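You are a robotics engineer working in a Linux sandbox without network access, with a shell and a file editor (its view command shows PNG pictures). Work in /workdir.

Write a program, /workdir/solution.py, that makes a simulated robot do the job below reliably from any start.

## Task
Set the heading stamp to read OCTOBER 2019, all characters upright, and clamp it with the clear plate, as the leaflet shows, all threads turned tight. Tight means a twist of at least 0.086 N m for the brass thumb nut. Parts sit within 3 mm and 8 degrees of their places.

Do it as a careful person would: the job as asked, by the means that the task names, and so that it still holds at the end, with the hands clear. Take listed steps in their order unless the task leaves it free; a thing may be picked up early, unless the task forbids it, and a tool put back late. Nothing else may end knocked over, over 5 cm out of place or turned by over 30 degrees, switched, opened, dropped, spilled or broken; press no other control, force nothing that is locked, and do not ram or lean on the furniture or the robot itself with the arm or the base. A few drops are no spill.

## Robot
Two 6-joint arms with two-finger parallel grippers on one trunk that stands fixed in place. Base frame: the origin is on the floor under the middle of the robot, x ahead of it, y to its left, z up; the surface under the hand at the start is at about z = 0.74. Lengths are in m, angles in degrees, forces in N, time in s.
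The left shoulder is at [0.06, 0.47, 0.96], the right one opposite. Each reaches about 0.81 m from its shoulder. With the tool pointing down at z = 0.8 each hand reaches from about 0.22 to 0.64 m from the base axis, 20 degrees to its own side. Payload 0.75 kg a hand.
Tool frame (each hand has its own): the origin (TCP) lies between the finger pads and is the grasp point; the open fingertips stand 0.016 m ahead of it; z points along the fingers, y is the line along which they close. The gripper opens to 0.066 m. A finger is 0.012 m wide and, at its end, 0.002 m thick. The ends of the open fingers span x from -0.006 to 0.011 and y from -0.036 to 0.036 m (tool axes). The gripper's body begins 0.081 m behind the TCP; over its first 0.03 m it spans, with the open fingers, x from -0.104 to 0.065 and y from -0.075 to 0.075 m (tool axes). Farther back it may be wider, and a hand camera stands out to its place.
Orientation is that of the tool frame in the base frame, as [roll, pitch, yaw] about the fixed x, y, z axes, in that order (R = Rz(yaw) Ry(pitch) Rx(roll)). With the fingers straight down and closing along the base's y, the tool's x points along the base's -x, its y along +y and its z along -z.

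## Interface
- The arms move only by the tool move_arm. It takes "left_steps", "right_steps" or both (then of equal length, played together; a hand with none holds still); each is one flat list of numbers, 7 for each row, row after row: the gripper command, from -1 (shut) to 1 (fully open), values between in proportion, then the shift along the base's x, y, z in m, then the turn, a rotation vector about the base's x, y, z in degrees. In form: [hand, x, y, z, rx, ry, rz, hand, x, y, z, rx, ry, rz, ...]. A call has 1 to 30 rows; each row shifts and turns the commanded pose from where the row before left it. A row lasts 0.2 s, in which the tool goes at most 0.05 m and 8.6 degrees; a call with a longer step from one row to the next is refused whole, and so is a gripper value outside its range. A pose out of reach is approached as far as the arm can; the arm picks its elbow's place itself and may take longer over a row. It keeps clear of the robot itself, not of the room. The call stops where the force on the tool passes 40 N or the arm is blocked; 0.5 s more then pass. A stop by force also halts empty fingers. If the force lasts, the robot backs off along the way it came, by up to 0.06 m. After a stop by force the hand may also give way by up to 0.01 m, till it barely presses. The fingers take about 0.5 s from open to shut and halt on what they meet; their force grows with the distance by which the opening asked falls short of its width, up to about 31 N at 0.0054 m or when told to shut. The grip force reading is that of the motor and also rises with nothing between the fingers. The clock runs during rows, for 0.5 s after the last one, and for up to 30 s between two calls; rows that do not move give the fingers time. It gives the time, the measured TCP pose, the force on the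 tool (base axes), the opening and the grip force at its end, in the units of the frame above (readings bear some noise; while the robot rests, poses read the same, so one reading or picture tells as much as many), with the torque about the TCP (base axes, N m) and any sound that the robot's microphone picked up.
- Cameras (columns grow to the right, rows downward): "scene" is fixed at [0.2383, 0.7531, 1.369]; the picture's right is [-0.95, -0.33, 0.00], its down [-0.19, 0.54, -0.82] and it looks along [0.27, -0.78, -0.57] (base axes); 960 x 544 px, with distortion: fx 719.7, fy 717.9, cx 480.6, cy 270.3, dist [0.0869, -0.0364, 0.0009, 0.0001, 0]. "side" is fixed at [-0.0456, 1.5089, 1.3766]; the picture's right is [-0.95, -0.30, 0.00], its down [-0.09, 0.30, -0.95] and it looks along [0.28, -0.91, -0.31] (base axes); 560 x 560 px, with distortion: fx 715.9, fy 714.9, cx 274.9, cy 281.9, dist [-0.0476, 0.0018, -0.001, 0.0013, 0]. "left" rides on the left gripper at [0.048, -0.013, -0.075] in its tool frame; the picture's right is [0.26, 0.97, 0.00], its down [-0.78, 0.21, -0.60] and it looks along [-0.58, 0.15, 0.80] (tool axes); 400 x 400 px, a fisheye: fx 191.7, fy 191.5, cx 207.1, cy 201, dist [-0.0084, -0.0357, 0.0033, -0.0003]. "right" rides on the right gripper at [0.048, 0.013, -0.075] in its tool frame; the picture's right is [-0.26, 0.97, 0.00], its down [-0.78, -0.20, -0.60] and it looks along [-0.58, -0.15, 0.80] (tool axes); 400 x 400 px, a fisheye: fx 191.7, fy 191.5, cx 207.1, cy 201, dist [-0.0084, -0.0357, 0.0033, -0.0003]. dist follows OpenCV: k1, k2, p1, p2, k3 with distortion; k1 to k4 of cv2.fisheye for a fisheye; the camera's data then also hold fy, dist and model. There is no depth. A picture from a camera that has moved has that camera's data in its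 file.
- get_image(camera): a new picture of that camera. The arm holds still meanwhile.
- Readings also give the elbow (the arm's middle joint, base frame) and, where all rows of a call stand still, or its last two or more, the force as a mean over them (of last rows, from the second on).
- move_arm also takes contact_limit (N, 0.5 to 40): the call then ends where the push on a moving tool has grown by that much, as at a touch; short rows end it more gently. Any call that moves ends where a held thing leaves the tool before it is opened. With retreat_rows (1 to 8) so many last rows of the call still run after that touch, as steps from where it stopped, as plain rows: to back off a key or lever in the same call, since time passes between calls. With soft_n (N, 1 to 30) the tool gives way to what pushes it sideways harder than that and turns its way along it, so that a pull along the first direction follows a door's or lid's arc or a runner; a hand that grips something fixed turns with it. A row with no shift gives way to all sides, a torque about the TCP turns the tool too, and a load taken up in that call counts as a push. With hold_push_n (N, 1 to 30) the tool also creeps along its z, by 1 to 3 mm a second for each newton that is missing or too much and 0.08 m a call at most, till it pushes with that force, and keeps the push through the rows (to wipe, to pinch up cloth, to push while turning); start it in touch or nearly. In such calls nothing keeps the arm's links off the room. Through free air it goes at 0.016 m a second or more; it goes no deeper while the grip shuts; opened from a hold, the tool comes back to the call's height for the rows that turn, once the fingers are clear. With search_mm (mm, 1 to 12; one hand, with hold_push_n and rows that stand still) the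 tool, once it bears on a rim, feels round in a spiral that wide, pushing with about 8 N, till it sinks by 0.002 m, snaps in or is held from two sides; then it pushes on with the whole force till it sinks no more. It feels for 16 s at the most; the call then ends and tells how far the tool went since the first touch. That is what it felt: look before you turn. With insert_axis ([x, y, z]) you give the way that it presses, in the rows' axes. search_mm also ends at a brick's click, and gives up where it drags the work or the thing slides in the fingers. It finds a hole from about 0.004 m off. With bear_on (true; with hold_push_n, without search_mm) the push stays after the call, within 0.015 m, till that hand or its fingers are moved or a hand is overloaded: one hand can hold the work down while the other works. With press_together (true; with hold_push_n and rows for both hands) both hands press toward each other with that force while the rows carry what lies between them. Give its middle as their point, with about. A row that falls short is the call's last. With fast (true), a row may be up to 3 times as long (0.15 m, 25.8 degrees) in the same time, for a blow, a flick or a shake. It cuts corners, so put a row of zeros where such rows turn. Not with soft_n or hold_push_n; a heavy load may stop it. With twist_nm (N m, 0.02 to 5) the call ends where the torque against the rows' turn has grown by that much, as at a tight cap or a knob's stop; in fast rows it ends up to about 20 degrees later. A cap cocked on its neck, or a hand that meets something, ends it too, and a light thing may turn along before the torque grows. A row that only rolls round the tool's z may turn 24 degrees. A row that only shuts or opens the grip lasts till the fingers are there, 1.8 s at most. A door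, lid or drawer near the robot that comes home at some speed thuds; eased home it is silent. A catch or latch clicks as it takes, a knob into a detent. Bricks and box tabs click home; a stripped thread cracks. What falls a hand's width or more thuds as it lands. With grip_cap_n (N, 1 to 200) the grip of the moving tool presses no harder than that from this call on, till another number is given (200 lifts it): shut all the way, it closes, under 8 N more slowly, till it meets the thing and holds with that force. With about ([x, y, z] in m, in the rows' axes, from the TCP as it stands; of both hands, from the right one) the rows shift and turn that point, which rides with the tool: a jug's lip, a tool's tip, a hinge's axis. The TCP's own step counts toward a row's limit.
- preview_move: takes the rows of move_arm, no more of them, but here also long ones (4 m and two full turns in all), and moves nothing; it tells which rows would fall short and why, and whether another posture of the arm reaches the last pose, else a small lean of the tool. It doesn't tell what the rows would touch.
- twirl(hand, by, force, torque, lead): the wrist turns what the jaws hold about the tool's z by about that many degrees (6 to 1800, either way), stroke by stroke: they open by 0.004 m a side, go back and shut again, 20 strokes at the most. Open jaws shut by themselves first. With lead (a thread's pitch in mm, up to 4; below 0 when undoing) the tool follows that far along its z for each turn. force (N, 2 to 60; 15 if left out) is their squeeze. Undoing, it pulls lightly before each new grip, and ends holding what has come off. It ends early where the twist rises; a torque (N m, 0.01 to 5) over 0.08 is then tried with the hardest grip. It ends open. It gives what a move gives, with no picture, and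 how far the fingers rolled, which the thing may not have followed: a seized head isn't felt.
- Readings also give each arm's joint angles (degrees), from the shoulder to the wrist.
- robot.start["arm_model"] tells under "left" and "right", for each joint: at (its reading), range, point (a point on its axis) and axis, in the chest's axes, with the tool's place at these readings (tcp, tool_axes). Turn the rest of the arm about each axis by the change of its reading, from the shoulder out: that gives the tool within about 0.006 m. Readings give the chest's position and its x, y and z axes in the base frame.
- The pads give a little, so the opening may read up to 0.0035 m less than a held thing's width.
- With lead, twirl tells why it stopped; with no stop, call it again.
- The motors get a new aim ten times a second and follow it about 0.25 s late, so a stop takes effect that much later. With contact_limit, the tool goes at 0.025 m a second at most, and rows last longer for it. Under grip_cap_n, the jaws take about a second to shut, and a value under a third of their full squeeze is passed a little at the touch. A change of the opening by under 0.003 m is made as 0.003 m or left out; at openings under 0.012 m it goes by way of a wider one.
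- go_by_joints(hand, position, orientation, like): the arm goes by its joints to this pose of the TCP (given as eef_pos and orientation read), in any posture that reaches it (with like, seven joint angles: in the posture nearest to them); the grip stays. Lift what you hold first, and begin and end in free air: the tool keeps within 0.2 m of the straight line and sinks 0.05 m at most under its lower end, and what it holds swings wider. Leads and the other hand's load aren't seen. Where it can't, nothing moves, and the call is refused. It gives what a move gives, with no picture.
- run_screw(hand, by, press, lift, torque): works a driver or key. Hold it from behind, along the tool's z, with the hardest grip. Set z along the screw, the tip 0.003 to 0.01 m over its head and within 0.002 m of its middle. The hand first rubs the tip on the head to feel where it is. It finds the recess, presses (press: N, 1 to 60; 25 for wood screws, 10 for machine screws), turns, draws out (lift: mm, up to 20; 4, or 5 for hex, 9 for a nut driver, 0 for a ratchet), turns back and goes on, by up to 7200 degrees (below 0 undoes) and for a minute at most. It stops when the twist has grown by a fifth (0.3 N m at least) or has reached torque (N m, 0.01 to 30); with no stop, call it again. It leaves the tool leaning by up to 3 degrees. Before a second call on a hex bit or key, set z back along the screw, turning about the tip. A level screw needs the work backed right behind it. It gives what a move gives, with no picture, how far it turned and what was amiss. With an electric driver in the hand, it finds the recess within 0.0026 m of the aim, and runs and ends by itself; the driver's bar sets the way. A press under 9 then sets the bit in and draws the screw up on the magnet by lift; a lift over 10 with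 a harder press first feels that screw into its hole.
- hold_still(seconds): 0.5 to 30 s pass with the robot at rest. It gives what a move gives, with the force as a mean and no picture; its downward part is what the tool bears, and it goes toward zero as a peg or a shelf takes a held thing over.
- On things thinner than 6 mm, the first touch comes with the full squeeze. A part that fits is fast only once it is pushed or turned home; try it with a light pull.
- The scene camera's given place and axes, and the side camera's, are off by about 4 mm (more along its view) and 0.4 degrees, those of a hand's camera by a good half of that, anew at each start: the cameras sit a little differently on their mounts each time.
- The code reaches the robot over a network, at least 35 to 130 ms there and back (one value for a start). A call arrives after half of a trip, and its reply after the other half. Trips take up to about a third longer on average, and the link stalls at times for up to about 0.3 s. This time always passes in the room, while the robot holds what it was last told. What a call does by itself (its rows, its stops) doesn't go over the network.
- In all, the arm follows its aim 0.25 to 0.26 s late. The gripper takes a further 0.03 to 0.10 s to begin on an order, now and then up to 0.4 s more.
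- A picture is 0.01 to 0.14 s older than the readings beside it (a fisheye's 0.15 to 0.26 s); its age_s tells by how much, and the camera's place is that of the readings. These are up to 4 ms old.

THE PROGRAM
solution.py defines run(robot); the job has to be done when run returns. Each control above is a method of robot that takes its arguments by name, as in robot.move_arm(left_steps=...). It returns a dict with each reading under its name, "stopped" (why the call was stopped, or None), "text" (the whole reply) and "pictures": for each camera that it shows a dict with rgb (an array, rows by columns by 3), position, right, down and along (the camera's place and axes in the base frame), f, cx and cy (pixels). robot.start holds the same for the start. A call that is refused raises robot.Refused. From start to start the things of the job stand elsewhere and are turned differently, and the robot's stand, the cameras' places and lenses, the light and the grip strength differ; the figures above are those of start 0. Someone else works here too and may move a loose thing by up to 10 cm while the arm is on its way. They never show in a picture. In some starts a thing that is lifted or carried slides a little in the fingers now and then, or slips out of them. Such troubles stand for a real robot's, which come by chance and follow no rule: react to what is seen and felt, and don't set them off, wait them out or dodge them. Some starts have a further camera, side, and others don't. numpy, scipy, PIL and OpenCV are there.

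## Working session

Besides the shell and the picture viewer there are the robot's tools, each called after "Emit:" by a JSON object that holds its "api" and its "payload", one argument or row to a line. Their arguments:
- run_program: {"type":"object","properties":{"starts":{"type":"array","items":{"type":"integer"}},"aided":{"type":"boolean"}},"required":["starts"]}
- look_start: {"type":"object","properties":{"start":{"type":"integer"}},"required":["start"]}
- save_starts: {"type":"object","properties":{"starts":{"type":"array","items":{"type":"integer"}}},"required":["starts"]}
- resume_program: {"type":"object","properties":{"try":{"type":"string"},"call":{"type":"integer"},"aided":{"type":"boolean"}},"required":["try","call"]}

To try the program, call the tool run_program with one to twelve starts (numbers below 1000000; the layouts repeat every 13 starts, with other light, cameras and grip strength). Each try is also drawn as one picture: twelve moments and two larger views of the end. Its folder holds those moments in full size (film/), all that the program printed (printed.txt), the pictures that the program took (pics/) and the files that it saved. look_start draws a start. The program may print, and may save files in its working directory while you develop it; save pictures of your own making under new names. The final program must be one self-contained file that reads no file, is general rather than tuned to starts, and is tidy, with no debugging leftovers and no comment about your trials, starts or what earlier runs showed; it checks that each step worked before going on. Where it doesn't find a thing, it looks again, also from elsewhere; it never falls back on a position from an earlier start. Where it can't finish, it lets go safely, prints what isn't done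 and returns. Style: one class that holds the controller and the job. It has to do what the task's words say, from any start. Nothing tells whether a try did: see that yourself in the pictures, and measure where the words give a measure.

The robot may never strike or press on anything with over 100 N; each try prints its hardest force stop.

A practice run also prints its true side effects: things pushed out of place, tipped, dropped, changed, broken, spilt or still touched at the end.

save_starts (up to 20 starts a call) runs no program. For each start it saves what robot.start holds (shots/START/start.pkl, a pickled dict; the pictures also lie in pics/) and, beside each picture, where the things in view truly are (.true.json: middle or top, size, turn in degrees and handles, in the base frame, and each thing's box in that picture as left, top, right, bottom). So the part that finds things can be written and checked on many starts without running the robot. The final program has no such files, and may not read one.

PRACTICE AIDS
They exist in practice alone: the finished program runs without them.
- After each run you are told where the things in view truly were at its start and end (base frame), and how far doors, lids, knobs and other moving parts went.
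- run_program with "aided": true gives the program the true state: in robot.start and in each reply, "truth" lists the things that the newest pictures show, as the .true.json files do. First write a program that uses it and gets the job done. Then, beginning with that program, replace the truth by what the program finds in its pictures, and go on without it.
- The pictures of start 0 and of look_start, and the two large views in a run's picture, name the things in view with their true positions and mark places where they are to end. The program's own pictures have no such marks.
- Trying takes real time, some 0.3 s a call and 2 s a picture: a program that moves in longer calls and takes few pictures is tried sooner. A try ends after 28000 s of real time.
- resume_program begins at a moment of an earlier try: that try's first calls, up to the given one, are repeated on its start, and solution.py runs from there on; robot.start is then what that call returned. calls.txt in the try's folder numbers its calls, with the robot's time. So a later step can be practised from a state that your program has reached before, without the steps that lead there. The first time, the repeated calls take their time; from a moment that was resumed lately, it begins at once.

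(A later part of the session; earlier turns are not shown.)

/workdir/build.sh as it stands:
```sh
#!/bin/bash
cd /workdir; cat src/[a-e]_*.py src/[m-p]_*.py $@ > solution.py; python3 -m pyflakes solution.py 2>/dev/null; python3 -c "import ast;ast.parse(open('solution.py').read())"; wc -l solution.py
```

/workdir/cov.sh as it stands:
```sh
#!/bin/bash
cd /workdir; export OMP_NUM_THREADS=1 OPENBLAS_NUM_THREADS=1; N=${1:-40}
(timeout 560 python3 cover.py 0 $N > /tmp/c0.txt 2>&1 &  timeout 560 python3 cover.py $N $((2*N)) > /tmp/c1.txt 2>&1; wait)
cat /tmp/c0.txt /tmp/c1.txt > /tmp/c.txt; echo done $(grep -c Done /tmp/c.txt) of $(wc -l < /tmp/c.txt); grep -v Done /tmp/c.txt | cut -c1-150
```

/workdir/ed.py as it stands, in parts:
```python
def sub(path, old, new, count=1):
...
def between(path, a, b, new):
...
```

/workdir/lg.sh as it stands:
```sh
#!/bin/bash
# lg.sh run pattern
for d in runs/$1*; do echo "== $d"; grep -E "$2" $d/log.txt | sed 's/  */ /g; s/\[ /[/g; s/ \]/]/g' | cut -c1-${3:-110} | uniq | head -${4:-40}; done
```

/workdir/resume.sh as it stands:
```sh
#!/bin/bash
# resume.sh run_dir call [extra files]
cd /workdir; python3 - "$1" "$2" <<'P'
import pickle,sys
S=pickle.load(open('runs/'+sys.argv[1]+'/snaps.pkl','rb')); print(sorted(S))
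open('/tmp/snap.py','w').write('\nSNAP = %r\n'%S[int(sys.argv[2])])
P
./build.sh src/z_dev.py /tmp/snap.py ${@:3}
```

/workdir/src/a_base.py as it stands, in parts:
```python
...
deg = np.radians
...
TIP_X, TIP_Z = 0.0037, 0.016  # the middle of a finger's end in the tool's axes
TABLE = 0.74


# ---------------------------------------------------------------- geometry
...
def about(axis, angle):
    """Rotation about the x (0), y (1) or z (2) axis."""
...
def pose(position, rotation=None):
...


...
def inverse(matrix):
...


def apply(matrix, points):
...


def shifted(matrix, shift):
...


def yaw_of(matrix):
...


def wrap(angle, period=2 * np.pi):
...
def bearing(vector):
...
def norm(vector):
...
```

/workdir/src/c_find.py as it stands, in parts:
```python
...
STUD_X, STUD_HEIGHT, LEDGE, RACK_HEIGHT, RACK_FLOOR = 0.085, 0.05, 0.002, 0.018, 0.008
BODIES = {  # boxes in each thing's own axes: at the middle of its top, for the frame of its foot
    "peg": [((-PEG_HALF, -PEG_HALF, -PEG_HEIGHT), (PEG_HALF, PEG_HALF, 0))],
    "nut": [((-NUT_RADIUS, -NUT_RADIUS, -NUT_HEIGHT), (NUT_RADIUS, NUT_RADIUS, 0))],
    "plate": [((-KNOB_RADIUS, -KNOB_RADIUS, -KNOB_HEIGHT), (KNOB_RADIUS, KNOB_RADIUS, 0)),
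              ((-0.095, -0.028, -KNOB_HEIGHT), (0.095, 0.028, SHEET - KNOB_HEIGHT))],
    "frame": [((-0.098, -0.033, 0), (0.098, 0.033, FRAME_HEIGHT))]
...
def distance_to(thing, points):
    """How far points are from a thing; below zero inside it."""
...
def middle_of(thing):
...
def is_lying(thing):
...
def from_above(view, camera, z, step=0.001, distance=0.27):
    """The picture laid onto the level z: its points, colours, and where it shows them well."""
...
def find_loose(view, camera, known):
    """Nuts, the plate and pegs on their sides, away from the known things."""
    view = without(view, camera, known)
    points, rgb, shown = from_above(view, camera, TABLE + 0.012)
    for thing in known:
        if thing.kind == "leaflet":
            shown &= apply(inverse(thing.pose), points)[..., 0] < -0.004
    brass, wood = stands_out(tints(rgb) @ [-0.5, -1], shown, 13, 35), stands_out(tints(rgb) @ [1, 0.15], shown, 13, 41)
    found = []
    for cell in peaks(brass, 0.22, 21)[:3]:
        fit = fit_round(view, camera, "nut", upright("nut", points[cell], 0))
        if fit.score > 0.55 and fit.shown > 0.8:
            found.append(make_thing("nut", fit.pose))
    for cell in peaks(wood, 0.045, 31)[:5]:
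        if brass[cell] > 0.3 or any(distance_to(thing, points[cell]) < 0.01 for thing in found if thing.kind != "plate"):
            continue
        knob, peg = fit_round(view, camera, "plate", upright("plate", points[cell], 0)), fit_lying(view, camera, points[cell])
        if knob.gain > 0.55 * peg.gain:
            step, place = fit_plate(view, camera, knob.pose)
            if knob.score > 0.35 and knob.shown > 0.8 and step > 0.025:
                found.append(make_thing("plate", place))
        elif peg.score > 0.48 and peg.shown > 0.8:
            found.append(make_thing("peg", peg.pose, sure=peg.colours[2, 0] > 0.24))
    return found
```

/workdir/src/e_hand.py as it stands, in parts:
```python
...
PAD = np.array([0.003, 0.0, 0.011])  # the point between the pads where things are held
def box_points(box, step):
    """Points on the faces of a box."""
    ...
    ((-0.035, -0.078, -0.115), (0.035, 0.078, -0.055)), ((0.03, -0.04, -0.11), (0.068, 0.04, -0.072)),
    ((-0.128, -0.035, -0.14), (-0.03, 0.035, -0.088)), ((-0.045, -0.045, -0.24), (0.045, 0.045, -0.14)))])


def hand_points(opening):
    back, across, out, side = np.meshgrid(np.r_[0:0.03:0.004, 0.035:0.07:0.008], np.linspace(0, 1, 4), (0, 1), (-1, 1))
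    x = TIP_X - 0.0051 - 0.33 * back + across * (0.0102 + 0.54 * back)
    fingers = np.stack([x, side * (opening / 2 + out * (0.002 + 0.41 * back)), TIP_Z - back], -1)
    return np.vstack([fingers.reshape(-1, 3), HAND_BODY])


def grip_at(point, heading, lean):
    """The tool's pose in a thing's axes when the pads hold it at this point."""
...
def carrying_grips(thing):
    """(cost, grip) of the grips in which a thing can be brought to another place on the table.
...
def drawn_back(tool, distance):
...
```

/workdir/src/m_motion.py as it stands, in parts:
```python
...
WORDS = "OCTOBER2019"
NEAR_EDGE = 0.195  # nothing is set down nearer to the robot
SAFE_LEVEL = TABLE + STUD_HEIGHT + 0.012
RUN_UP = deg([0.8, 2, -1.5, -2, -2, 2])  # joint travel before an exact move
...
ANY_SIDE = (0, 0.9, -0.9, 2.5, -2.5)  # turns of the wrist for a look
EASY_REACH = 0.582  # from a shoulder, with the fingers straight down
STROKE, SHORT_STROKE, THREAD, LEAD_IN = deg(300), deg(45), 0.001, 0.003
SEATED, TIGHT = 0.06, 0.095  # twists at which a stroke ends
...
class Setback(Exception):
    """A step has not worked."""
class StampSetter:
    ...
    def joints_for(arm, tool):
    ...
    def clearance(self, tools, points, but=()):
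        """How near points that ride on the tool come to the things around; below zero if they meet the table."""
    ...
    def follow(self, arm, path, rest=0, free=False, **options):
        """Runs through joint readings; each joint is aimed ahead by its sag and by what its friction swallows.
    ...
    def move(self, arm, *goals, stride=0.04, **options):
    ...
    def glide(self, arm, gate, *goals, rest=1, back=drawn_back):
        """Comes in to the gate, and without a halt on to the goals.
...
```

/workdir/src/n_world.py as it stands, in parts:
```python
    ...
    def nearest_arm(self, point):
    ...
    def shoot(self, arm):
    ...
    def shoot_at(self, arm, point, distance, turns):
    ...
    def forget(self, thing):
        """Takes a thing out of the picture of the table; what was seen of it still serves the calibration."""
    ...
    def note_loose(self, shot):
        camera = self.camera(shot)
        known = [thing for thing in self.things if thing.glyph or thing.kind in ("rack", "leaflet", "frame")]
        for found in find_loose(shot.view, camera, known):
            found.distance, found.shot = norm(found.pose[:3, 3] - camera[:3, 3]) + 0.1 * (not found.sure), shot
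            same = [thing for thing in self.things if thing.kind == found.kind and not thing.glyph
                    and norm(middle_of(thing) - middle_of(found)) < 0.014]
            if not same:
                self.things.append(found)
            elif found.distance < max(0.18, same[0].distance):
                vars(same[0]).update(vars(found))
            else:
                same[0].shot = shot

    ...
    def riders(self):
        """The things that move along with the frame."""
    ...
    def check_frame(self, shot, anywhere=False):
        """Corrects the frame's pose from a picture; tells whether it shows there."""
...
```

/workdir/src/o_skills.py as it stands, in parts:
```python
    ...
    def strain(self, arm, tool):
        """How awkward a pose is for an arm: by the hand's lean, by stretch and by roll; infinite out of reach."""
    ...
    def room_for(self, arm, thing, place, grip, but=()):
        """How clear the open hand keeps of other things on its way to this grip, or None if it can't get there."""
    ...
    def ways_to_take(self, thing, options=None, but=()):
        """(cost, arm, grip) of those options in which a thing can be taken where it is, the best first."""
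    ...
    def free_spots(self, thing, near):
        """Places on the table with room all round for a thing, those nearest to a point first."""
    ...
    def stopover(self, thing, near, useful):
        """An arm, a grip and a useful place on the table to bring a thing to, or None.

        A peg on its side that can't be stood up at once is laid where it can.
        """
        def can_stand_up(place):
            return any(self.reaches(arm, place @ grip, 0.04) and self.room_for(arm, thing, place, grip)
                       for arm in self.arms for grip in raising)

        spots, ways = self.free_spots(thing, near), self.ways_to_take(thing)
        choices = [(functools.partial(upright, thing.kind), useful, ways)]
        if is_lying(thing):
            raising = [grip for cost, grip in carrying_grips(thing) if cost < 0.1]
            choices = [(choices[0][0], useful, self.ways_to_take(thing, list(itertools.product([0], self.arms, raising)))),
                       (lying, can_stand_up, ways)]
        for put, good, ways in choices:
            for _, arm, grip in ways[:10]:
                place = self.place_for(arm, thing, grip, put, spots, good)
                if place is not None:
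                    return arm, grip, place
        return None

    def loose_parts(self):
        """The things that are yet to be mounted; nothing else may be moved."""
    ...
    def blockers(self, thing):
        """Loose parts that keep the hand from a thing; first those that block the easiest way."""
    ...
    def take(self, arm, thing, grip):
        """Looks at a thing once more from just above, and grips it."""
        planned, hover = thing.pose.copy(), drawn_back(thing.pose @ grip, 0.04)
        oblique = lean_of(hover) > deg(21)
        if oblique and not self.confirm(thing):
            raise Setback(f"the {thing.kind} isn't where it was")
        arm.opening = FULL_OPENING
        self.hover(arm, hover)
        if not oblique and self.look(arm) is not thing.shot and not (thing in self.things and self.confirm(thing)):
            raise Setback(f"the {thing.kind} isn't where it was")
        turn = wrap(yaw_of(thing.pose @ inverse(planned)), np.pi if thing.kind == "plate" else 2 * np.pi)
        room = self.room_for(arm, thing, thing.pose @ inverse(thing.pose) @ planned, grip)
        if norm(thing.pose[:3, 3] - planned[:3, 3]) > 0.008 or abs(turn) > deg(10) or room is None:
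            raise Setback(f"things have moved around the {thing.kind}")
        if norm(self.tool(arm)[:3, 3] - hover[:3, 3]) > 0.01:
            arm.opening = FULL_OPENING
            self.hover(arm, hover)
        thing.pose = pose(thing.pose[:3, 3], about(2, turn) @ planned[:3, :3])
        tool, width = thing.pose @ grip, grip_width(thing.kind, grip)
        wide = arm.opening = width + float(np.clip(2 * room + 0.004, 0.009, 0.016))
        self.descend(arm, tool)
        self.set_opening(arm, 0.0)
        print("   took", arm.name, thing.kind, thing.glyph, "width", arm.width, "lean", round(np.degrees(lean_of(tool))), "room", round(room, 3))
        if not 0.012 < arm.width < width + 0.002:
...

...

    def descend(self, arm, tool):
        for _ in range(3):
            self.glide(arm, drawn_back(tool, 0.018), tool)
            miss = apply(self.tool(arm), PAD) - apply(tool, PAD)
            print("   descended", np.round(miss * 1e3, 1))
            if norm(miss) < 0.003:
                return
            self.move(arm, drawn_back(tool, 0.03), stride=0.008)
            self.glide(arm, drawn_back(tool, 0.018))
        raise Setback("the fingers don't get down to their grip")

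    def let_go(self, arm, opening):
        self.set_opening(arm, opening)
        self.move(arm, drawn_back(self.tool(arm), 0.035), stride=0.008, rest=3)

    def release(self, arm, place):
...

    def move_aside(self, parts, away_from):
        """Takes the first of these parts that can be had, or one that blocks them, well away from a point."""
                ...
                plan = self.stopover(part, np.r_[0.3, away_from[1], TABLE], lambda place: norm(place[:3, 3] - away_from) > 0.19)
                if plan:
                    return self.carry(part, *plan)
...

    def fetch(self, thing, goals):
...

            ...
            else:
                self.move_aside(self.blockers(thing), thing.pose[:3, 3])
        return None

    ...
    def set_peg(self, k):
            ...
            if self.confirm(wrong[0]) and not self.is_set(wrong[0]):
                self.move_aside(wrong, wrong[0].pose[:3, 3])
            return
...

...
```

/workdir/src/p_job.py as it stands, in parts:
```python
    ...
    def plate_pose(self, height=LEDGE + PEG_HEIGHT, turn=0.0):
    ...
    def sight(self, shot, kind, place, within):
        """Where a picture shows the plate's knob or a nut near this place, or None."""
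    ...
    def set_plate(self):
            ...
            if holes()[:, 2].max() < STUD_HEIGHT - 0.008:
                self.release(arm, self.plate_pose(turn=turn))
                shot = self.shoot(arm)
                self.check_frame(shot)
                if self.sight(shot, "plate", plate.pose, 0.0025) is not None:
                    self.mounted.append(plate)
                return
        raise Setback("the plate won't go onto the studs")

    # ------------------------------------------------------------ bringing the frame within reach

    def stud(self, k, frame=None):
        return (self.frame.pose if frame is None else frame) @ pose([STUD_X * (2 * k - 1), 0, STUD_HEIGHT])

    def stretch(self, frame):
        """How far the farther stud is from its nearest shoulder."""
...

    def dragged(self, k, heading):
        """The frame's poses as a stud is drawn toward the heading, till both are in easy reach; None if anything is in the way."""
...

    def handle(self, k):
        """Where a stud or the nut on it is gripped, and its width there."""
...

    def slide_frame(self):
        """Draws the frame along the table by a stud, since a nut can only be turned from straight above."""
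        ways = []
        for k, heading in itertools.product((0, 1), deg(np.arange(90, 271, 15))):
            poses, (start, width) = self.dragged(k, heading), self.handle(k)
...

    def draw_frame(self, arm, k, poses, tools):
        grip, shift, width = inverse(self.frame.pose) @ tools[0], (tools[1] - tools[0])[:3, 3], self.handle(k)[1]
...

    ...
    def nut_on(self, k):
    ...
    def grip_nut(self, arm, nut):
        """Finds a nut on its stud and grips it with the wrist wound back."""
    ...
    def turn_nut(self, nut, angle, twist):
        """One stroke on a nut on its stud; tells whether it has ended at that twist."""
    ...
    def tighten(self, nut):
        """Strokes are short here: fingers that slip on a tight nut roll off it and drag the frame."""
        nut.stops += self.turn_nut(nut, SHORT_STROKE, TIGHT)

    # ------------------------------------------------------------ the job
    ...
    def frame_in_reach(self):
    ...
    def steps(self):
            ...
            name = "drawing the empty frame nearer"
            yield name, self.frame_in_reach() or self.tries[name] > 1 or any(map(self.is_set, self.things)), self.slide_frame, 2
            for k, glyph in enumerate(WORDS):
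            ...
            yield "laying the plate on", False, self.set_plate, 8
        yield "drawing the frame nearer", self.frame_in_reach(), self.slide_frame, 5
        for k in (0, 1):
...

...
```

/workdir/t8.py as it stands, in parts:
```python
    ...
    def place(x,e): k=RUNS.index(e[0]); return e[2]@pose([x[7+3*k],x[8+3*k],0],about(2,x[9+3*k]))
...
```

View /workdir/view/a.png

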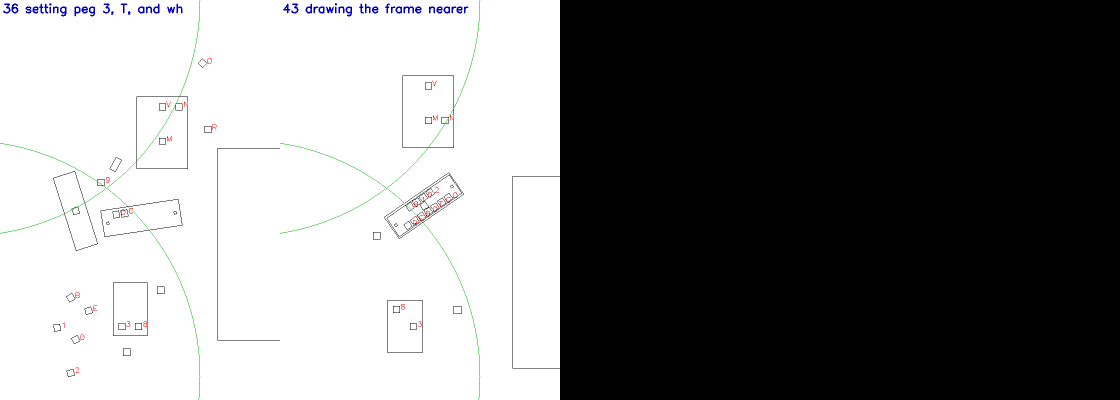

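```bash
cd /workdir && python3 - <<'E'
from ed import *
between('o_skills.py','        spots, ways = self.free_spots(thing, near), self.ways_to_take(thing)','        for put, good, ways in choices','''        spots, stand = self.free_spots(thing, near), functools.partial(upright, thing.kind)
        choices = [(stand, useful, self.ways_to_take(thing))]
        if is_lying(thing):
            raising = [grip for cost, grip in carrying_grips(thing) if cost < 0.1]
            ways = self.ways_to_take(thing, list(itertools.product([0], self.arms, raising)))
            choices = [(stand, useful, ways), (stand, lambda place: True, ways), (lying, can_stand_up, choices[0][2])]
''')
between('o_skills.py','    def move_aside(self, parts, away_from):','                if plan:','''    def move_aside(self, parts, *away_from):
        """Takes the first of these parts that can be had, or one that blocks them, well away from some poses."""
        points = np.array(away_from)[:, :3, 3]
        for _ in range(2):
            for part in parts:
                plan = self.stopover(part, np.r_[0.3, points[0, 1], TABLE], lambda place: norm(place[:3, 3] - points).min() > 0.19)
''')
sub('o_skills.py','self.move_aside(self.blockers(thing), thing.pose[:3, 3])','self.move_aside(self.blockers(thing), thing.pose)')
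sub('o_skills.py','self.move_aside(wrong, wrong[0].pose[:3, 3])','self.move_aside(wrong, wrong[0].pose)')
between('p_job.py','    def dragged(self, k, heading):','    def handle(self, k):','''    def dragged(self, k, heading, but):
        """The frame's poses as a stud is drawn toward the heading, till both are in easy reach; None if anything is in the way."""
        poses, lever = [self.frame.pose], STUD_X * (2 * k - 1)
        least = min(0.012, self.clearance(poses, FRAME_BODY, but) - 0.001)
        while self.stretch(poses[-1]) > EASY_REACH - 0.012:
            step = 0.004 * about(2, heading - yaw_of(poses[-1]))[:, 0]
            turn = step[1] * lever / (lever ** 2 + 0.055 ** 2)
            poses.append(poses[-1] @ pose(step - [0, turn * lever, 0], about(2, turn)))
            if len(poses) > 45 or self.clearance(poses[-1:], FRAME_BODY, but) < least:
                return None
        return poses

''')
between('p_job.py','        ways = []\n        for k, heading in itertools.product((0, 1), deg(np.arange(90, 271, 15))):','    def draw_frame','''        ways, riders = [], self.riders()
        parts = [part for part in self.loose_parts() if part not in riders]
        for k, heading in itertools.product((0, 1), deg(np.arange(90, 271, 15))):
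            poses, (start, width) = self.dragged(k, heading, riders + parts + [self.frame]), self.handle(k)
            if poses is None:
                continue
            gaps = [[distance_to(part, apply(place, FRAME_BODY)).min() for place in poses] for part in parts]
            struck, hand = [part for part, gap in zip(parts, gaps) if min(gap) < min(0.012, gap[0] - 0.001)], hand_points(width + 0.012)
            for arm, lean in itertools.product(self.arms, deg(np.arange(0, 36, 5))):
                tools = [grip_at(end, bearing(start - arm.shoulder), lean) for end in (start, apply(poses[-1] @ inverse(poses[0]), start))]
                cost = max(self.strain(arm, tool) for tool in tools) + 0.05 * len(poses) + 2 * len(struck)
                if cost < np.inf and self.clearance(tools, hand, [self.frame] + self.mounted) > 0.001:
                    ways.append((cost, struck, arm, k, poses, tools))
        if not ways:
            raise Setback("there is no room to draw the frame nearer")
        _, struck, arm, k, poses, tools = min(ways, key=lambda way: way[0])
        if struck:
            self.move_aside(struck, *poses)
        else:
            self.draw_frame(arm, k, poses, tools)

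''')
sub('p_job.py','self.tries[name] > 1 or any(map(self.is_set, self.things)), self.slide_frame, 2','self.tries[name] > 3 or any(map(self.is_set, self.things)), self.slide_frame, 4')
sub('p_job.py','self.frame_in_reach(), self.slide_frame, 5','self.frame_in_reach(), self.slide_frame, 7')
sub('e_hand.py','''def hand_points(opening):''','''FRAME_BODY = box_points(np.array(BODIES["frame"][0]) + [[0, 0, 0.002], [0, 0, 0.01]], 0.008)


def hand_points(opening):''')
sub('e_hand.py','''(0.045, 0.045, -0.14)))])


FRAME_BODY''','''(0.045, 0.045, -0.14)))])
FRAME_BODY''')
# duplicates and phantoms
sub('n_world.py','''norm(middle_of(thing) - middle_of(found)) < 0.014]''','''norm(middle_of(thing) - middle_of(found)) < (0.05 if found.kind == "plate" else 0.014)]''')
sub('c_find.py','''    points, rgb, shown = from_above(view, camera, TABLE + 0.012)
''','''    points, rgb, shown = from_above(view, camera, TABLE + 0.012)
    shown &= points[..., 0] > NEAR_EDGE - 0.02
''')
sub('m_motion.py','NEAR_EDGE = 0.195  # nothing is set down nearer to the robot\n','')
sub('a_base.py','TABLE = 0.74\n','TABLE = 0.74\nNEAR_EDGE = 0.195  # nothing is set down nearer to the robot\n')
E
./cov.sh 110; grep Done /tmp/c.txt | grep -v '\[\]$' | cut -c1-150 | grep -e '(-' -e room | head -30
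```

```text
done 170 of 170
18 Done. 22 8 [] [('peg', None, 35, 0, (-0.0))]
77 Done. 23 8 [] [('peg', None, 35, 0, (-1.5))]
116 Done. 19 6 [] [('peg', None, 40, 0, (-1.1))]
119 Done. 21 3 [] [('peg', 'E', 45, 30, (-1.3))]
122 Done. 23 8 [] [('peg', None, 35, 0, (-1.5))]
134 Done. 23 10 [] [('peg', None, 40, 0, (-0.3))]
```

```bash
cd /workdir; grep -E "^\[(5[3-6][0-9])\]" runs/033_start2/log.txt | cut -c1-130; ./lg.sh 033_start[26] "stroke . 0.09|True" 130; ./lg.sh 033 "plate" 130
```

```text
[531]    sits nut [-0.7  0. ] 0.7 1.0
[531]    frame [-0.7  0. ] 0.0
[532]    descended [1.1 1.1 1.1]
[534]    stroke 1 0.06 2221 170 True 0.0174 [-0.5 -0.  -4.8] [-12.0, 177.0] 
[536] seating nut 1 1426.5
[542]    sits nut [ 1.5 -0.2] 0.58 1.0
[542]    frame [ 1.5 -0.2] 0.0
[543]    descended [ 2.3 -0.9  2.2]
[546]    descended [ 1.1 -2.   2.6]
[549]    descended [ 2.4 -0.9  2.7]
[551] Setback: the fingers don't get down to their grip
[554]    sits nut [-0.  -0.2] 0.59 1.0
[554]    frame [-0.  -0.2] 0.0
[555]    descended [ 2.  -0.9  1.6]
[557]    stroke 0 0.06 2127 75 True 0.0174 [ 1.6 -1.  -3.8] [-13.0, 103.0] 
[559] tightening nut 2 1473.6
[565]    sits nut [-1.9  1.9] 0.7 1.0
[565]    frame [-1.9  1.9] 0.0
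[566]    descended [-0.5 -0.5  0. ]
[568]    stroke 1 0.095 2226 5 True 0.018 [-1.3 -0.4 -6.1] [-13.0, 104.0] 
== runs/033_start2
[534] stroke 1 0.06 2221 170 True 0.0174 [-0.5 -0. -4.8] [-12.0, 177.0] 
[557] stroke 0 0.06 2127 75 True 0.0174 [1.6 -1. -3.8] [-13.0, 103.0] 
[568] stroke 1 0.095 2226 5 True 0.018 [-1.3 -0.4 -6.1] [-13.0, 104.0] 
[579] stroke 0 0.095 2172 45 False 0.0174 [-0. -1.1 -3.9] [-13.0, 60.0] 
[587] stroke 0 0.095 2216 44 False 0.0174 [-0. -0.2 -7.5] [-13.0, 26.0] 
[595] stroke 0 0.095 2240 24 True 0.0174 [-0.3 -1.2 -2.9] [-13.0, 10.0] 
[606] stroke 1 0.095 2230 3 True 0.018 [2.1 0.7 -2.7] [-13.0, 10.0] 
[617] stroke 0 0.095 2243 3 True 0.0177 [0.5 -1.6 -5.2] [-13.0, 1.0] 
== runs/033_start6
[487] stroke 1 0.06 2230 178 True 0.0175 [-0.7 0.1 -8.1] [-174.0, 73.0] 
[497] stroke 0 0.06 2197 146 True 0.0182 [-2.1 -0.1 -4.3] [-174.0, -73.0] 
[507] stroke 1 0.095 2234 4 True 0.0175 [0.7 0.2 -3.6] [-179.0, -73.0] 
[517] stroke 0 0.095 2241 45 False 0.0182 [-0.4 -0.9 -5.2] [-179.0, -116.0] 
[525] stroke 0 0.095 2281 40 True 0.0175 [0. -0.4 -3.4] [-179.0, -158.0] 
[535] stroke 1 0.095 2240 6 True 0.0175 [0.7 -0.1 -6.1] [-179.0, -158.0] 
[545] stroke 0 0.095 2297 16 True 0.0175 [-0.2 -0.1 -4.6] [-179.0, -172.0] 
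== runs/033_start0
[368] laying the plate on 1047.2
[376] took right plate None width 0.0149 lean 30 room 0.03
[388] took right plate None width 0.0146 lean 0 room 0.03
[392] plate peck 0 [[-86.3, 0.4, 49.0], [83.7, 0.2, 48.7]] [-2.2, -3.9, 22.8]
[393] plate search [[-85.6, -0.0, 34.6], [84.4, 1.3, 35.5]] it sank and bears again, or is held from two sides; the commanded pose
[396] sits plate [-0.2 0.8] 0.52 1.0
== runs/033_start2
[329] laying the plate on 809.5
[337] took right plate None width 0.0145 lean 35 room 0.013
[348] took right plate None width 0.0148 lean 16 room 0.03
[352] plate peck 16 [[-85.7, -1.7, 38.5], [84.3, -1.2, 39.0]] [-4.5, -6.4, 2.1]
[353] plate seat [[-86.5, -0.6, 34.7], [83.5, -0.2, 34.9]]
[356] sits plate [-0.3 -2.] 0.49 1.0
== runs/033_start4
== runs/033_start6
[294] laying the plate on 750.5
[302] took right plate None width 0.0148 lean 30 room 0.008
[313] took right plate None width 0.0148 lean 0 room 0.03
[317] plate peck 0 [[-84.7, 1.7, 48.9], [85.3, 0.1, 48.6]] [-1.6, -2.2, 15.0]
[318] plate search [[-85.0, 0.7, 35.0], [85.0, 0.9, 35.3]] it sank and bears again, or is held from two sides; the commanded pose 
[321] sits plate [-0.1 0.8] 0.51 1.0
```

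```bash
cd /workdir && cat src/x_torque.py | head -40; cat > src/x_more.py <<'E'

def experiment(s):
    def yaws(): return [t["yaw"] for t in s.reply.get("truth", []) if "nut" in t["name"] or "frame" in t["name"]]
    for k in (0, 1):
        nut = s.nut_on(k); arm = s.nearest_arm(nut.pose[:3, 3])
        for rep in range(3 if k == 0 else 1):
            s.grip_nut(arm, nut)
            tool = s.tool(arm); s.shoot(arm)
            print('grip', k, arm.width, s.reply[arm.name + '_grip_force'], yaws())
            for n in range(0, 8):
                try: s.follow(arm, [s.joints_for(arm, tool @ pose(PAD, about(2, deg(6 * n))) @ pose(-PAD))], rest=2)
                except Setback as e: print(e)
                r = s.reply; s.shoot(arm); t = s.robot.last.get('truth', [])
                print('  ', 6 * n, round(np.degrees(arm.q[5]), 1), r[arm.name + '_wrist_torque'], r[arm.name + '_wrist_force'], arm.width, [x['yaw'] for x in t if 'nut' in x['name'] or 'frame' in x['name']], r.get('sound') or '')
            s.let_go(arm, 0.032)
    print(s.reply['text'])
E
./resume.sh 033_start0 623 src/x_more.py
```

```text
def roll(s, arm, angle, step, **options):
    turn = angle - arm.command[5]
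    count = int(abs(turn) / step) + 1
    row = np.r_[0, 0, 0, np.degrees(turn / count) * forward(arm.shoulder, arm.command)[:3, 2]]
    arm.command = np.r_[arm.command[:5], angle]
    return any(s.send(arm, [row] * min(30, count - first), **options) for first in range(0, count, 30))

def nut_yaws(s):
    return [t['yaw'] for t in s.robot.last.get('truth') or [] if 'nut' in t['name']]

def experiment(s):
    global TWIST
    nut = s.nut_on(1); arm = s.nearest_arm(nut.pose[:3, 3])
    def say(what, q0, p0):
        print(what, round(np.degrees(arm.q[5] - q0), 1), s.reply[arm.name + '_wrist_torque'][2], arm.width, np.round((apply(s.tool(arm), PAD) - p0) * 1e3, 1), nut_yaws(s), (s.reply['stopped'] or '')[30:60])
    TWIST = 0.06
    for k in (1, 0):
        nut = s.nut_on(k)
        s.grip_nut(arm, nut); q0 = arm.q[5]; p0 = apply(s.tool(arm), PAD)
        s.stroke(arm, s.tool(arm), deg(300)); say(TWIST, q0, p0)
        s.let_go(arm, 0.032)
    for k, torque, by in ((1, 0.09, 60), (1, 0.1, 60), (1, 0.12, 60), (1, 0.15, 60), (1, 0.2, 60), (0, 0.12, 40), (0, 0.12, 40), (0, 0.12, 40)):
        nut = s.nut_on(k)
        s.grip_nut(arm, nut); q0 = arm.q[5]; p0 = apply(s.tool(arm), PAD)
        s.take_readings(s.robot.twirl(hand=arm.name, by=by, force=60, torque=torque, lead=1)); arm.command, arm.in_step = arm.q, False
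        print({k: v for k, v in s.reply.items() if k not in ('text', 'pictures', 'truth') and not k.startswith(('left', 'right', 'chest'))}, s.reply['text'].split('chest axes')[-1][50:400].replace('\n', ' | ')); say('twirl %s' % torque, q0, p0)
        s.let_go(arm, 0.032)
[62, 77, 91, 106, 120, 136, 150, 165, 179, 194, 208, 226, 240, 258, 275, 291, 304, 319, 336, 350, 368, 382, 396, 411, 421, 431, 441, 451, 461, 471, 484, 487, 500, 510, 520, 530, 540, 550, 560, 569, 579, 589, 599, 609, 623]
1985 solution.py
```

Emit:
{"api": "resume_program", "payload": {
  "try": "033_start0",
  "call": 623,
  "aided": true
}}

```text
start 0: the program ran to its end; ended at 1850 s after 97 calls; force stops 0; side effects: none; picture: runs/034_start0/film.png
truly, at the start (base frame, m): stamp frame middle [0.324, -0.175, 0.765], turned -116.0 degrees; letter o peg middle [0.549, 0.023, 0.756], turned -18.0 degrees; letter c peg middle [0.443, 0.036, 0.756], turned 69.0 degrees; letter t peg middle [0.538, 0.298, 0.756], turned -125.0 degrees; letter o peg middle [0.417, 0.164, 0.756], turned -120.0 degrees; letter b peg middle [0.38, 0.113, 0.756], turned -128.0 degrees; letter e peg middle [0.665, 0.231, 0.756], turned 143.0 degrees; letter r peg middle [0.681, 0.324, 0.756], turned -52.0 degrees; figure two peg middle [0.519, -0.029, 0.756], turned -91.0 degrees; figure zero peg middle [0.453, -0.058, 0.756], turned 158.0 degrees; figure one peg middle [0.372, -0.342, 0.756], turned 42.0 degrees; figure nine peg middle [0.61, -0.235, 0.756], turned 119.0 degrees; clear clamp plate middle [0.607, -0.063, 0.753], turned 92.0 degrees; brass thumb nut middle [0.5, -0.173, 0.747], turned -3.0 degrees; brass thumb nut middle [0.691, -0.216, 0.747], turned 139.0 degrees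; letter m peg middle [0.528, 0.103, 0.764], turned -90.0 degrees
truly, at the end (base frame, m): stamp frame middle [0.323, -0.173, 0.765], turned -117.0 degrees; letter o peg middle [0.367, -0.126, 0.758], turned -116.0 degrees; letter c peg middle [0.357, -0.144, 0.758], turned -117.0 degrees; letter t peg middle [0.348, -0.163, 0.758], turned -117.0 degrees; letter o peg middle [0.339, -0.181, 0.758], turned -117.0 degrees; letter b peg middle [0.33, -0.199, 0.758], turned -117.0 degrees; letter e peg middle [0.321, -0.218, 0.758], turned -117.0 degrees; letter r peg middle [0.311, -0.236, 0.758], turned -117.0 degrees; figure two peg middle [0.321, -0.137, 0.758], turned -117.0 degrees; figure zero peg middle [0.312, -0.156, 0.758], turned -117.0 degrees; figure one peg middle [0.302, -0.174, 0.758], turned -116.0 degrees; figure nine peg middle [0.293, -0.192, 0.758], turned -117.0 degrees; clear clamp plate middle [0.324, -0.173, 0.788], turned -117.0 degrees; brass thumb nut middle [0.361, -0.097, 0.788], turned -160.0 degrees; brass thumb nut middle [0.285, -0.249, 0.788], turned -31.0 degrees; figure peg holder middle [0.53, -0.285, 0.749], turned -90.0 degrees
```

```bash
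cd /workdir; grep -v -e descended -e frame runs/034_start0/log.txt | cut -c1-130 | head -50
```

```text
[627]    sits nut [ 0.1 -0.2] 0.73 1.0
[630] grip 0 0.0181 31.3 [-117.0, -135.0, -30.0]
[632]    0 -149.8 [-0.07, 0.18, -0.04] [-0.1, 0.4, 7.2] 0.0181 [-117.0, -135.0, -30.0] 
[634]    6 -144.6 [0.08, -0.22, 0.17] [-1.6, -4.2, 6.1] 0.0178 [-117.0, -135.0, -30.0] 
[636]    12 -138.1 [0.3, -0.17, 0.04] [-8.5, -11.5, 0.8] 0.0173 [-117.0, -135.0, -30.0] 
[638]    18 -133.0 [0.14, -0.24, 0.3] [-8.3, -12.0, 0.7] 0.0175 [-117.0, -136.0, -30.0] 
[640]    24 -127.0 [-0.18, 0.25, 0.26] [2.8, 0.2, 3.6] 0.0175 [-117.0, -141.0, -30.0] 
[642]    30 -121.3 [-0.28, 0.22, 0.27] [1.5, 0.3, 3.1] 0.0175 [-117.0, -146.0, -30.0] 
[644]    36 -115.3 [0.12, -0.12, 0.3] [-2.2, -5.4, -1.2] 0.0175 [-117.0, -151.0, -30.0] 
[646]    42 -108.6 [0.24, -0.29, 0.3] [-9.2, -12.5, -2.2] 0.0178 [-117.0, -151.0, -30.0] 
[651]    sits nut [-0.2  0.1] 0.72 1.0
[654] grip 0 0.0175 31.2 [-117.0, -151.0, -30.0]
[656]    0 -149.9 [-0.16, 0.2, 0.03] [1.3, 1.2, 7.2] 0.0175 [-117.0, -151.0, -30.0] 
[658]    6 -145.5 [-0.28, 0.14, 0.29] [1.8, 0.8, 7.1] 0.0178 [-117.0, -152.0, -30.0] 
[660]    12 -138.4 [0.31, -0.1, 0.18] [-8.4, -11.5, 3.4] 0.0181 [-117.0, -153.0, -30.0] 
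[662]    18 -132.5 [0.14, -0.3, 0.23] [-7.8, -12.0, 2.8] 0.0181 [-117.0, -153.0, -30.0] 
[664]    24 -126.0 [0.05, -0.25, 0.13] [-5.3, -8.0, 2.3] 0.0178 [-117.0, -153.0, -30.0] 
[666]    30 -120.1 [-0.17, 0.29, 0.07] [9.5, 9.4, -3.5] 0.0173 [-117.0, -153.0, -30.0] 
[668]    36 -114.8 [-0.32, 0.25, 0.25] [10.9, 9.4, -3.3] 0.0173 [-117.0, -154.0, -30.0] 
[670]    42 -109.0 [0.32, -0.41, 0.37] [-6.5, -12.8, 0.4] 0.0175 [-116.0, -157.0, -30.0] 
[675]    sits nut [-0.2 -0.7] 0.69 1.0
[678] grip 0 0.0173 31.2 [-116.0, -157.0, -30.0]
[680]    0 -149.6 [-0.17, 0.24, 0.01] [3.1, 3.4, 6.5] 0.0173 [-116.0, -157.0, -30.0] 
[682]    6 -145.2 [-0.32, 0.32, 0.28] [6.4, 6.8, 7.2] 0.0175 [-116.0, -157.0, -30.0] 
[684]    12 -138.6 [0.13, -0.23, 0.31] [-7.8, -10.4, -0.9] 0.0178 [-116.0, -158.0, -30.0] 
[686]    18 -131.9 [0.38, -0.13, 0.17] [-9.2, -12.1, 2.9] 0.0181 [-116.0, -159.0, -30.0] 
[688]    24 -125.8 [-0.35, 0.14, 0.21] [9.9, 11.4, -1.6] 0.0181 [-116.0, -159.0, -30.0] 
[690]    30 -119.1 [0.02, 0.21, 0.06] [-3.0, -4.9, 5.2] 0.0178 [-116.0, -159.0, -30.0] 
[692]    36 -114.3 [-0.29, 0.09, 0.18] [10.0, 10.7, -2.4] 0.0175 [-116.0, -159.0, -30.0] 
[694]    42 -108.9 [-0.12, 0.04, 0.32] [0.4, -2.1, -7.4] 0.0175 [-116.0, -160.0, -30.0] 
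[699]    sits nut [ 0.4 -1.1] 0.65 1.0
[702] grip 1 0.0178 30.2 [-116.0, -160.0, -30.0]
[704]    0 -149.4 [0.11, -0.11, -0.05] [-1.6, -0.9, 2.9] 0.0178 [-116.0, -160.0, -30.0] 
[706]    6 -143.6 [0.07, 0.0, -0.06] [-0.5, 0.2, 4.2] 0.0175 [-116.0, -160.0, -30.0] 
[708]    12 -138.3 [0.17, -0.25, 0.28] [-6.8, -7.7, 1.5] 0.0173 [-116.0, -160.0, -30.0] 
[710]    18 -132.1 [-0.33, 0.22, 0.28] [5.4, 1.7, 3.3] 0.0178 [-116.0, -160.0, -30.0] 
[712]    24 -126.1 [-0.22, 0.25, 0.17] [5.8, 3.8, 5.6] 0.0181 [-116.0, -160.0, -30.0] 
[714]    30 -120.1 [0.03, -0.01, 0.06] [-1.5, -2.9, -0.3] 0.0181 [-116.0, -160.0, -31.0] 
[716]    36 -113.2 [0.23, -0.17, -0.02] [-5.0, -7.0, -0.2] 0.0178 [-116.0, -160.0, -31.0] 
[718]    42 -106.9 [-0.1, -0.03, 0.01] [-4.3, -5.2, 0.6] 0.0175 [-117.0, -160.0, -31.0] 
[720] time_s: 1849.5
left_eef_pos: [0.3328, 0.4472, 0.9741]
left_orientation: [180.0, 0.6, -175.2]
left_wrist_force: [-0.2, 0.2, 0.3]
left_mean force: [-0.04, 0.18, -0.23]
left_wrist_torque: [0.0, -0.02, 0.01]
left_gripper_width: 0.0659
left_grip_force: 0.1
left_joint angles: [4.9, -13.9, 0.0, 121.7, -0.1, 71.6, 9.6]
left_elbow: [0.0459, 0.4711, 1.2659]
```

```bash
cd /workdir && python3 - <<'E'
from ed import *
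sub('o_skills.py','''        turn = wrap(yaw_of(thing.pose @ inverse(planned)), np.pi if thing.kind == "plate" else 2 * np.pi)
        room = self.room_for(arm, thing, thing.pose @ inverse(thing.pose) @ planned, grip)
        if norm(thing.pose[:3, 3] - planned[:3, 3]) > 0.008 or abs(turn) > deg(10) or room is None:
            raise Setback(f"things have moved around the {thing.kind}")
''','''        turn = wrap(yaw_of(thing.pose @ inverse(planned)), np.pi if thing.kind == "plate" else 2 * np.pi) * (thing.kind != "nut")
        thing.pose = pose(thing.pose[:3, 3], about(2, turn) @ planned[:3, :3])
        room = self.room_for(arm, thing, planned, grip)
        if norm(thing.pose[:3, 3] - planned[:3, 3]) > 0.008 or abs(turn) > deg(10) or room is None:
            raise Setback(f"things have moved around the {thing.kind}")
''')
sub('o_skills.py','''        thing.pose = pose(thing.pose[:3, 3], about(2, turn) @ planned[:3, :3])
        tool, width''','''        tool, width''')
between('o_skills.py','    def descend(self, arm, tool):','    def let_go','''    def descend(self, arm, tool):
        """Brings the open fingers to their grip; a near miss is allowed for at the next try."""
        aim = tool
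        for _ in range(3):
            self.glide(arm, drawn_back(aim, 0.018), aim)
            miss = apply(self.tool(arm), PAD) - apply(tool, PAD)
            print("   descended", np.round(miss * 1e3, 1))
            if norm(miss) < 0.003:
                return
            aim = shifted(tool, -0.7 * miss * (norm(miss) < 0.005))
            self.move(arm, drawn_back(tool, 0.03), stride=0.008)
            self.glide(arm, drawn_back(aim, 0.018))
        raise Setback("the fingers don't get down to their grip")

''')
sub('p_job.py','''                self.release(arm, self.plate_pose(turn=turn))
                shot = self.shoot(arm)
                self.check_frame(shot)
                if self.sight(shot, "plate", plate.pose, 0.0025) is not None:
                    self.mounted.append(plate)
                return
        raise Setback("the plate won't go onto the studs")
''','''                self.release(arm, self.plate_pose(turn=turn))
                return self.check_plate(arm, plate)
        raise Setback("the plate won't go onto the studs")

    def check_plate(self, arm, plate):
        """Makes sure that the plate's knob is over the frame's middle, if need be from several sides."""
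        for turns in (None, ANY_SIDE, (1.6, 2.6), (-1.6, -2.6)):
            shot = self.shoot_at(arm, plate.pose[:3, 3], 0.14, turns) if turns else self.shoot(arm)
            if shot and (self.check_frame(shot) or not turns) and self.sight(shot, "plate", plate.pose, 0.003) is not None:
                return self.mounted.append(plate)
        self.forget(plate)
        self.lost_at = plate.pose[:3, 3]
        raise Setback("the plate isn't on the studs")
''')
sub('p_job.py','''        nut.stops += self.turn_nut(nut, SHORT_STROKE, TIGHT)
''','''        before = nut.turned
        if self.turn_nut(nut, SHORT_STROKE, TIGHT) and (not nut.stops or nut.turned - before < deg(22)):
            nut.stops += 1
''')
sub('p_job.py','''"""Strokes are short here: fingers that slip on a tight nut roll off it and drag the frame."""''','''"""Counts a stop at the full twist; a second one has to come at once.

        Strokes are short here: fingers that slip on a tight nut roll off it and drag the frame.
        """''')
E
./build.sh src/z_dev.py && python3 -c "import solution" && timeout 100 python3 cover.py 0 3
```

```text
1981 solution.py
0 Done. 20 4 [] []
1 Done. 21 8 [] []
2 Done. 17 4 [] []
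```

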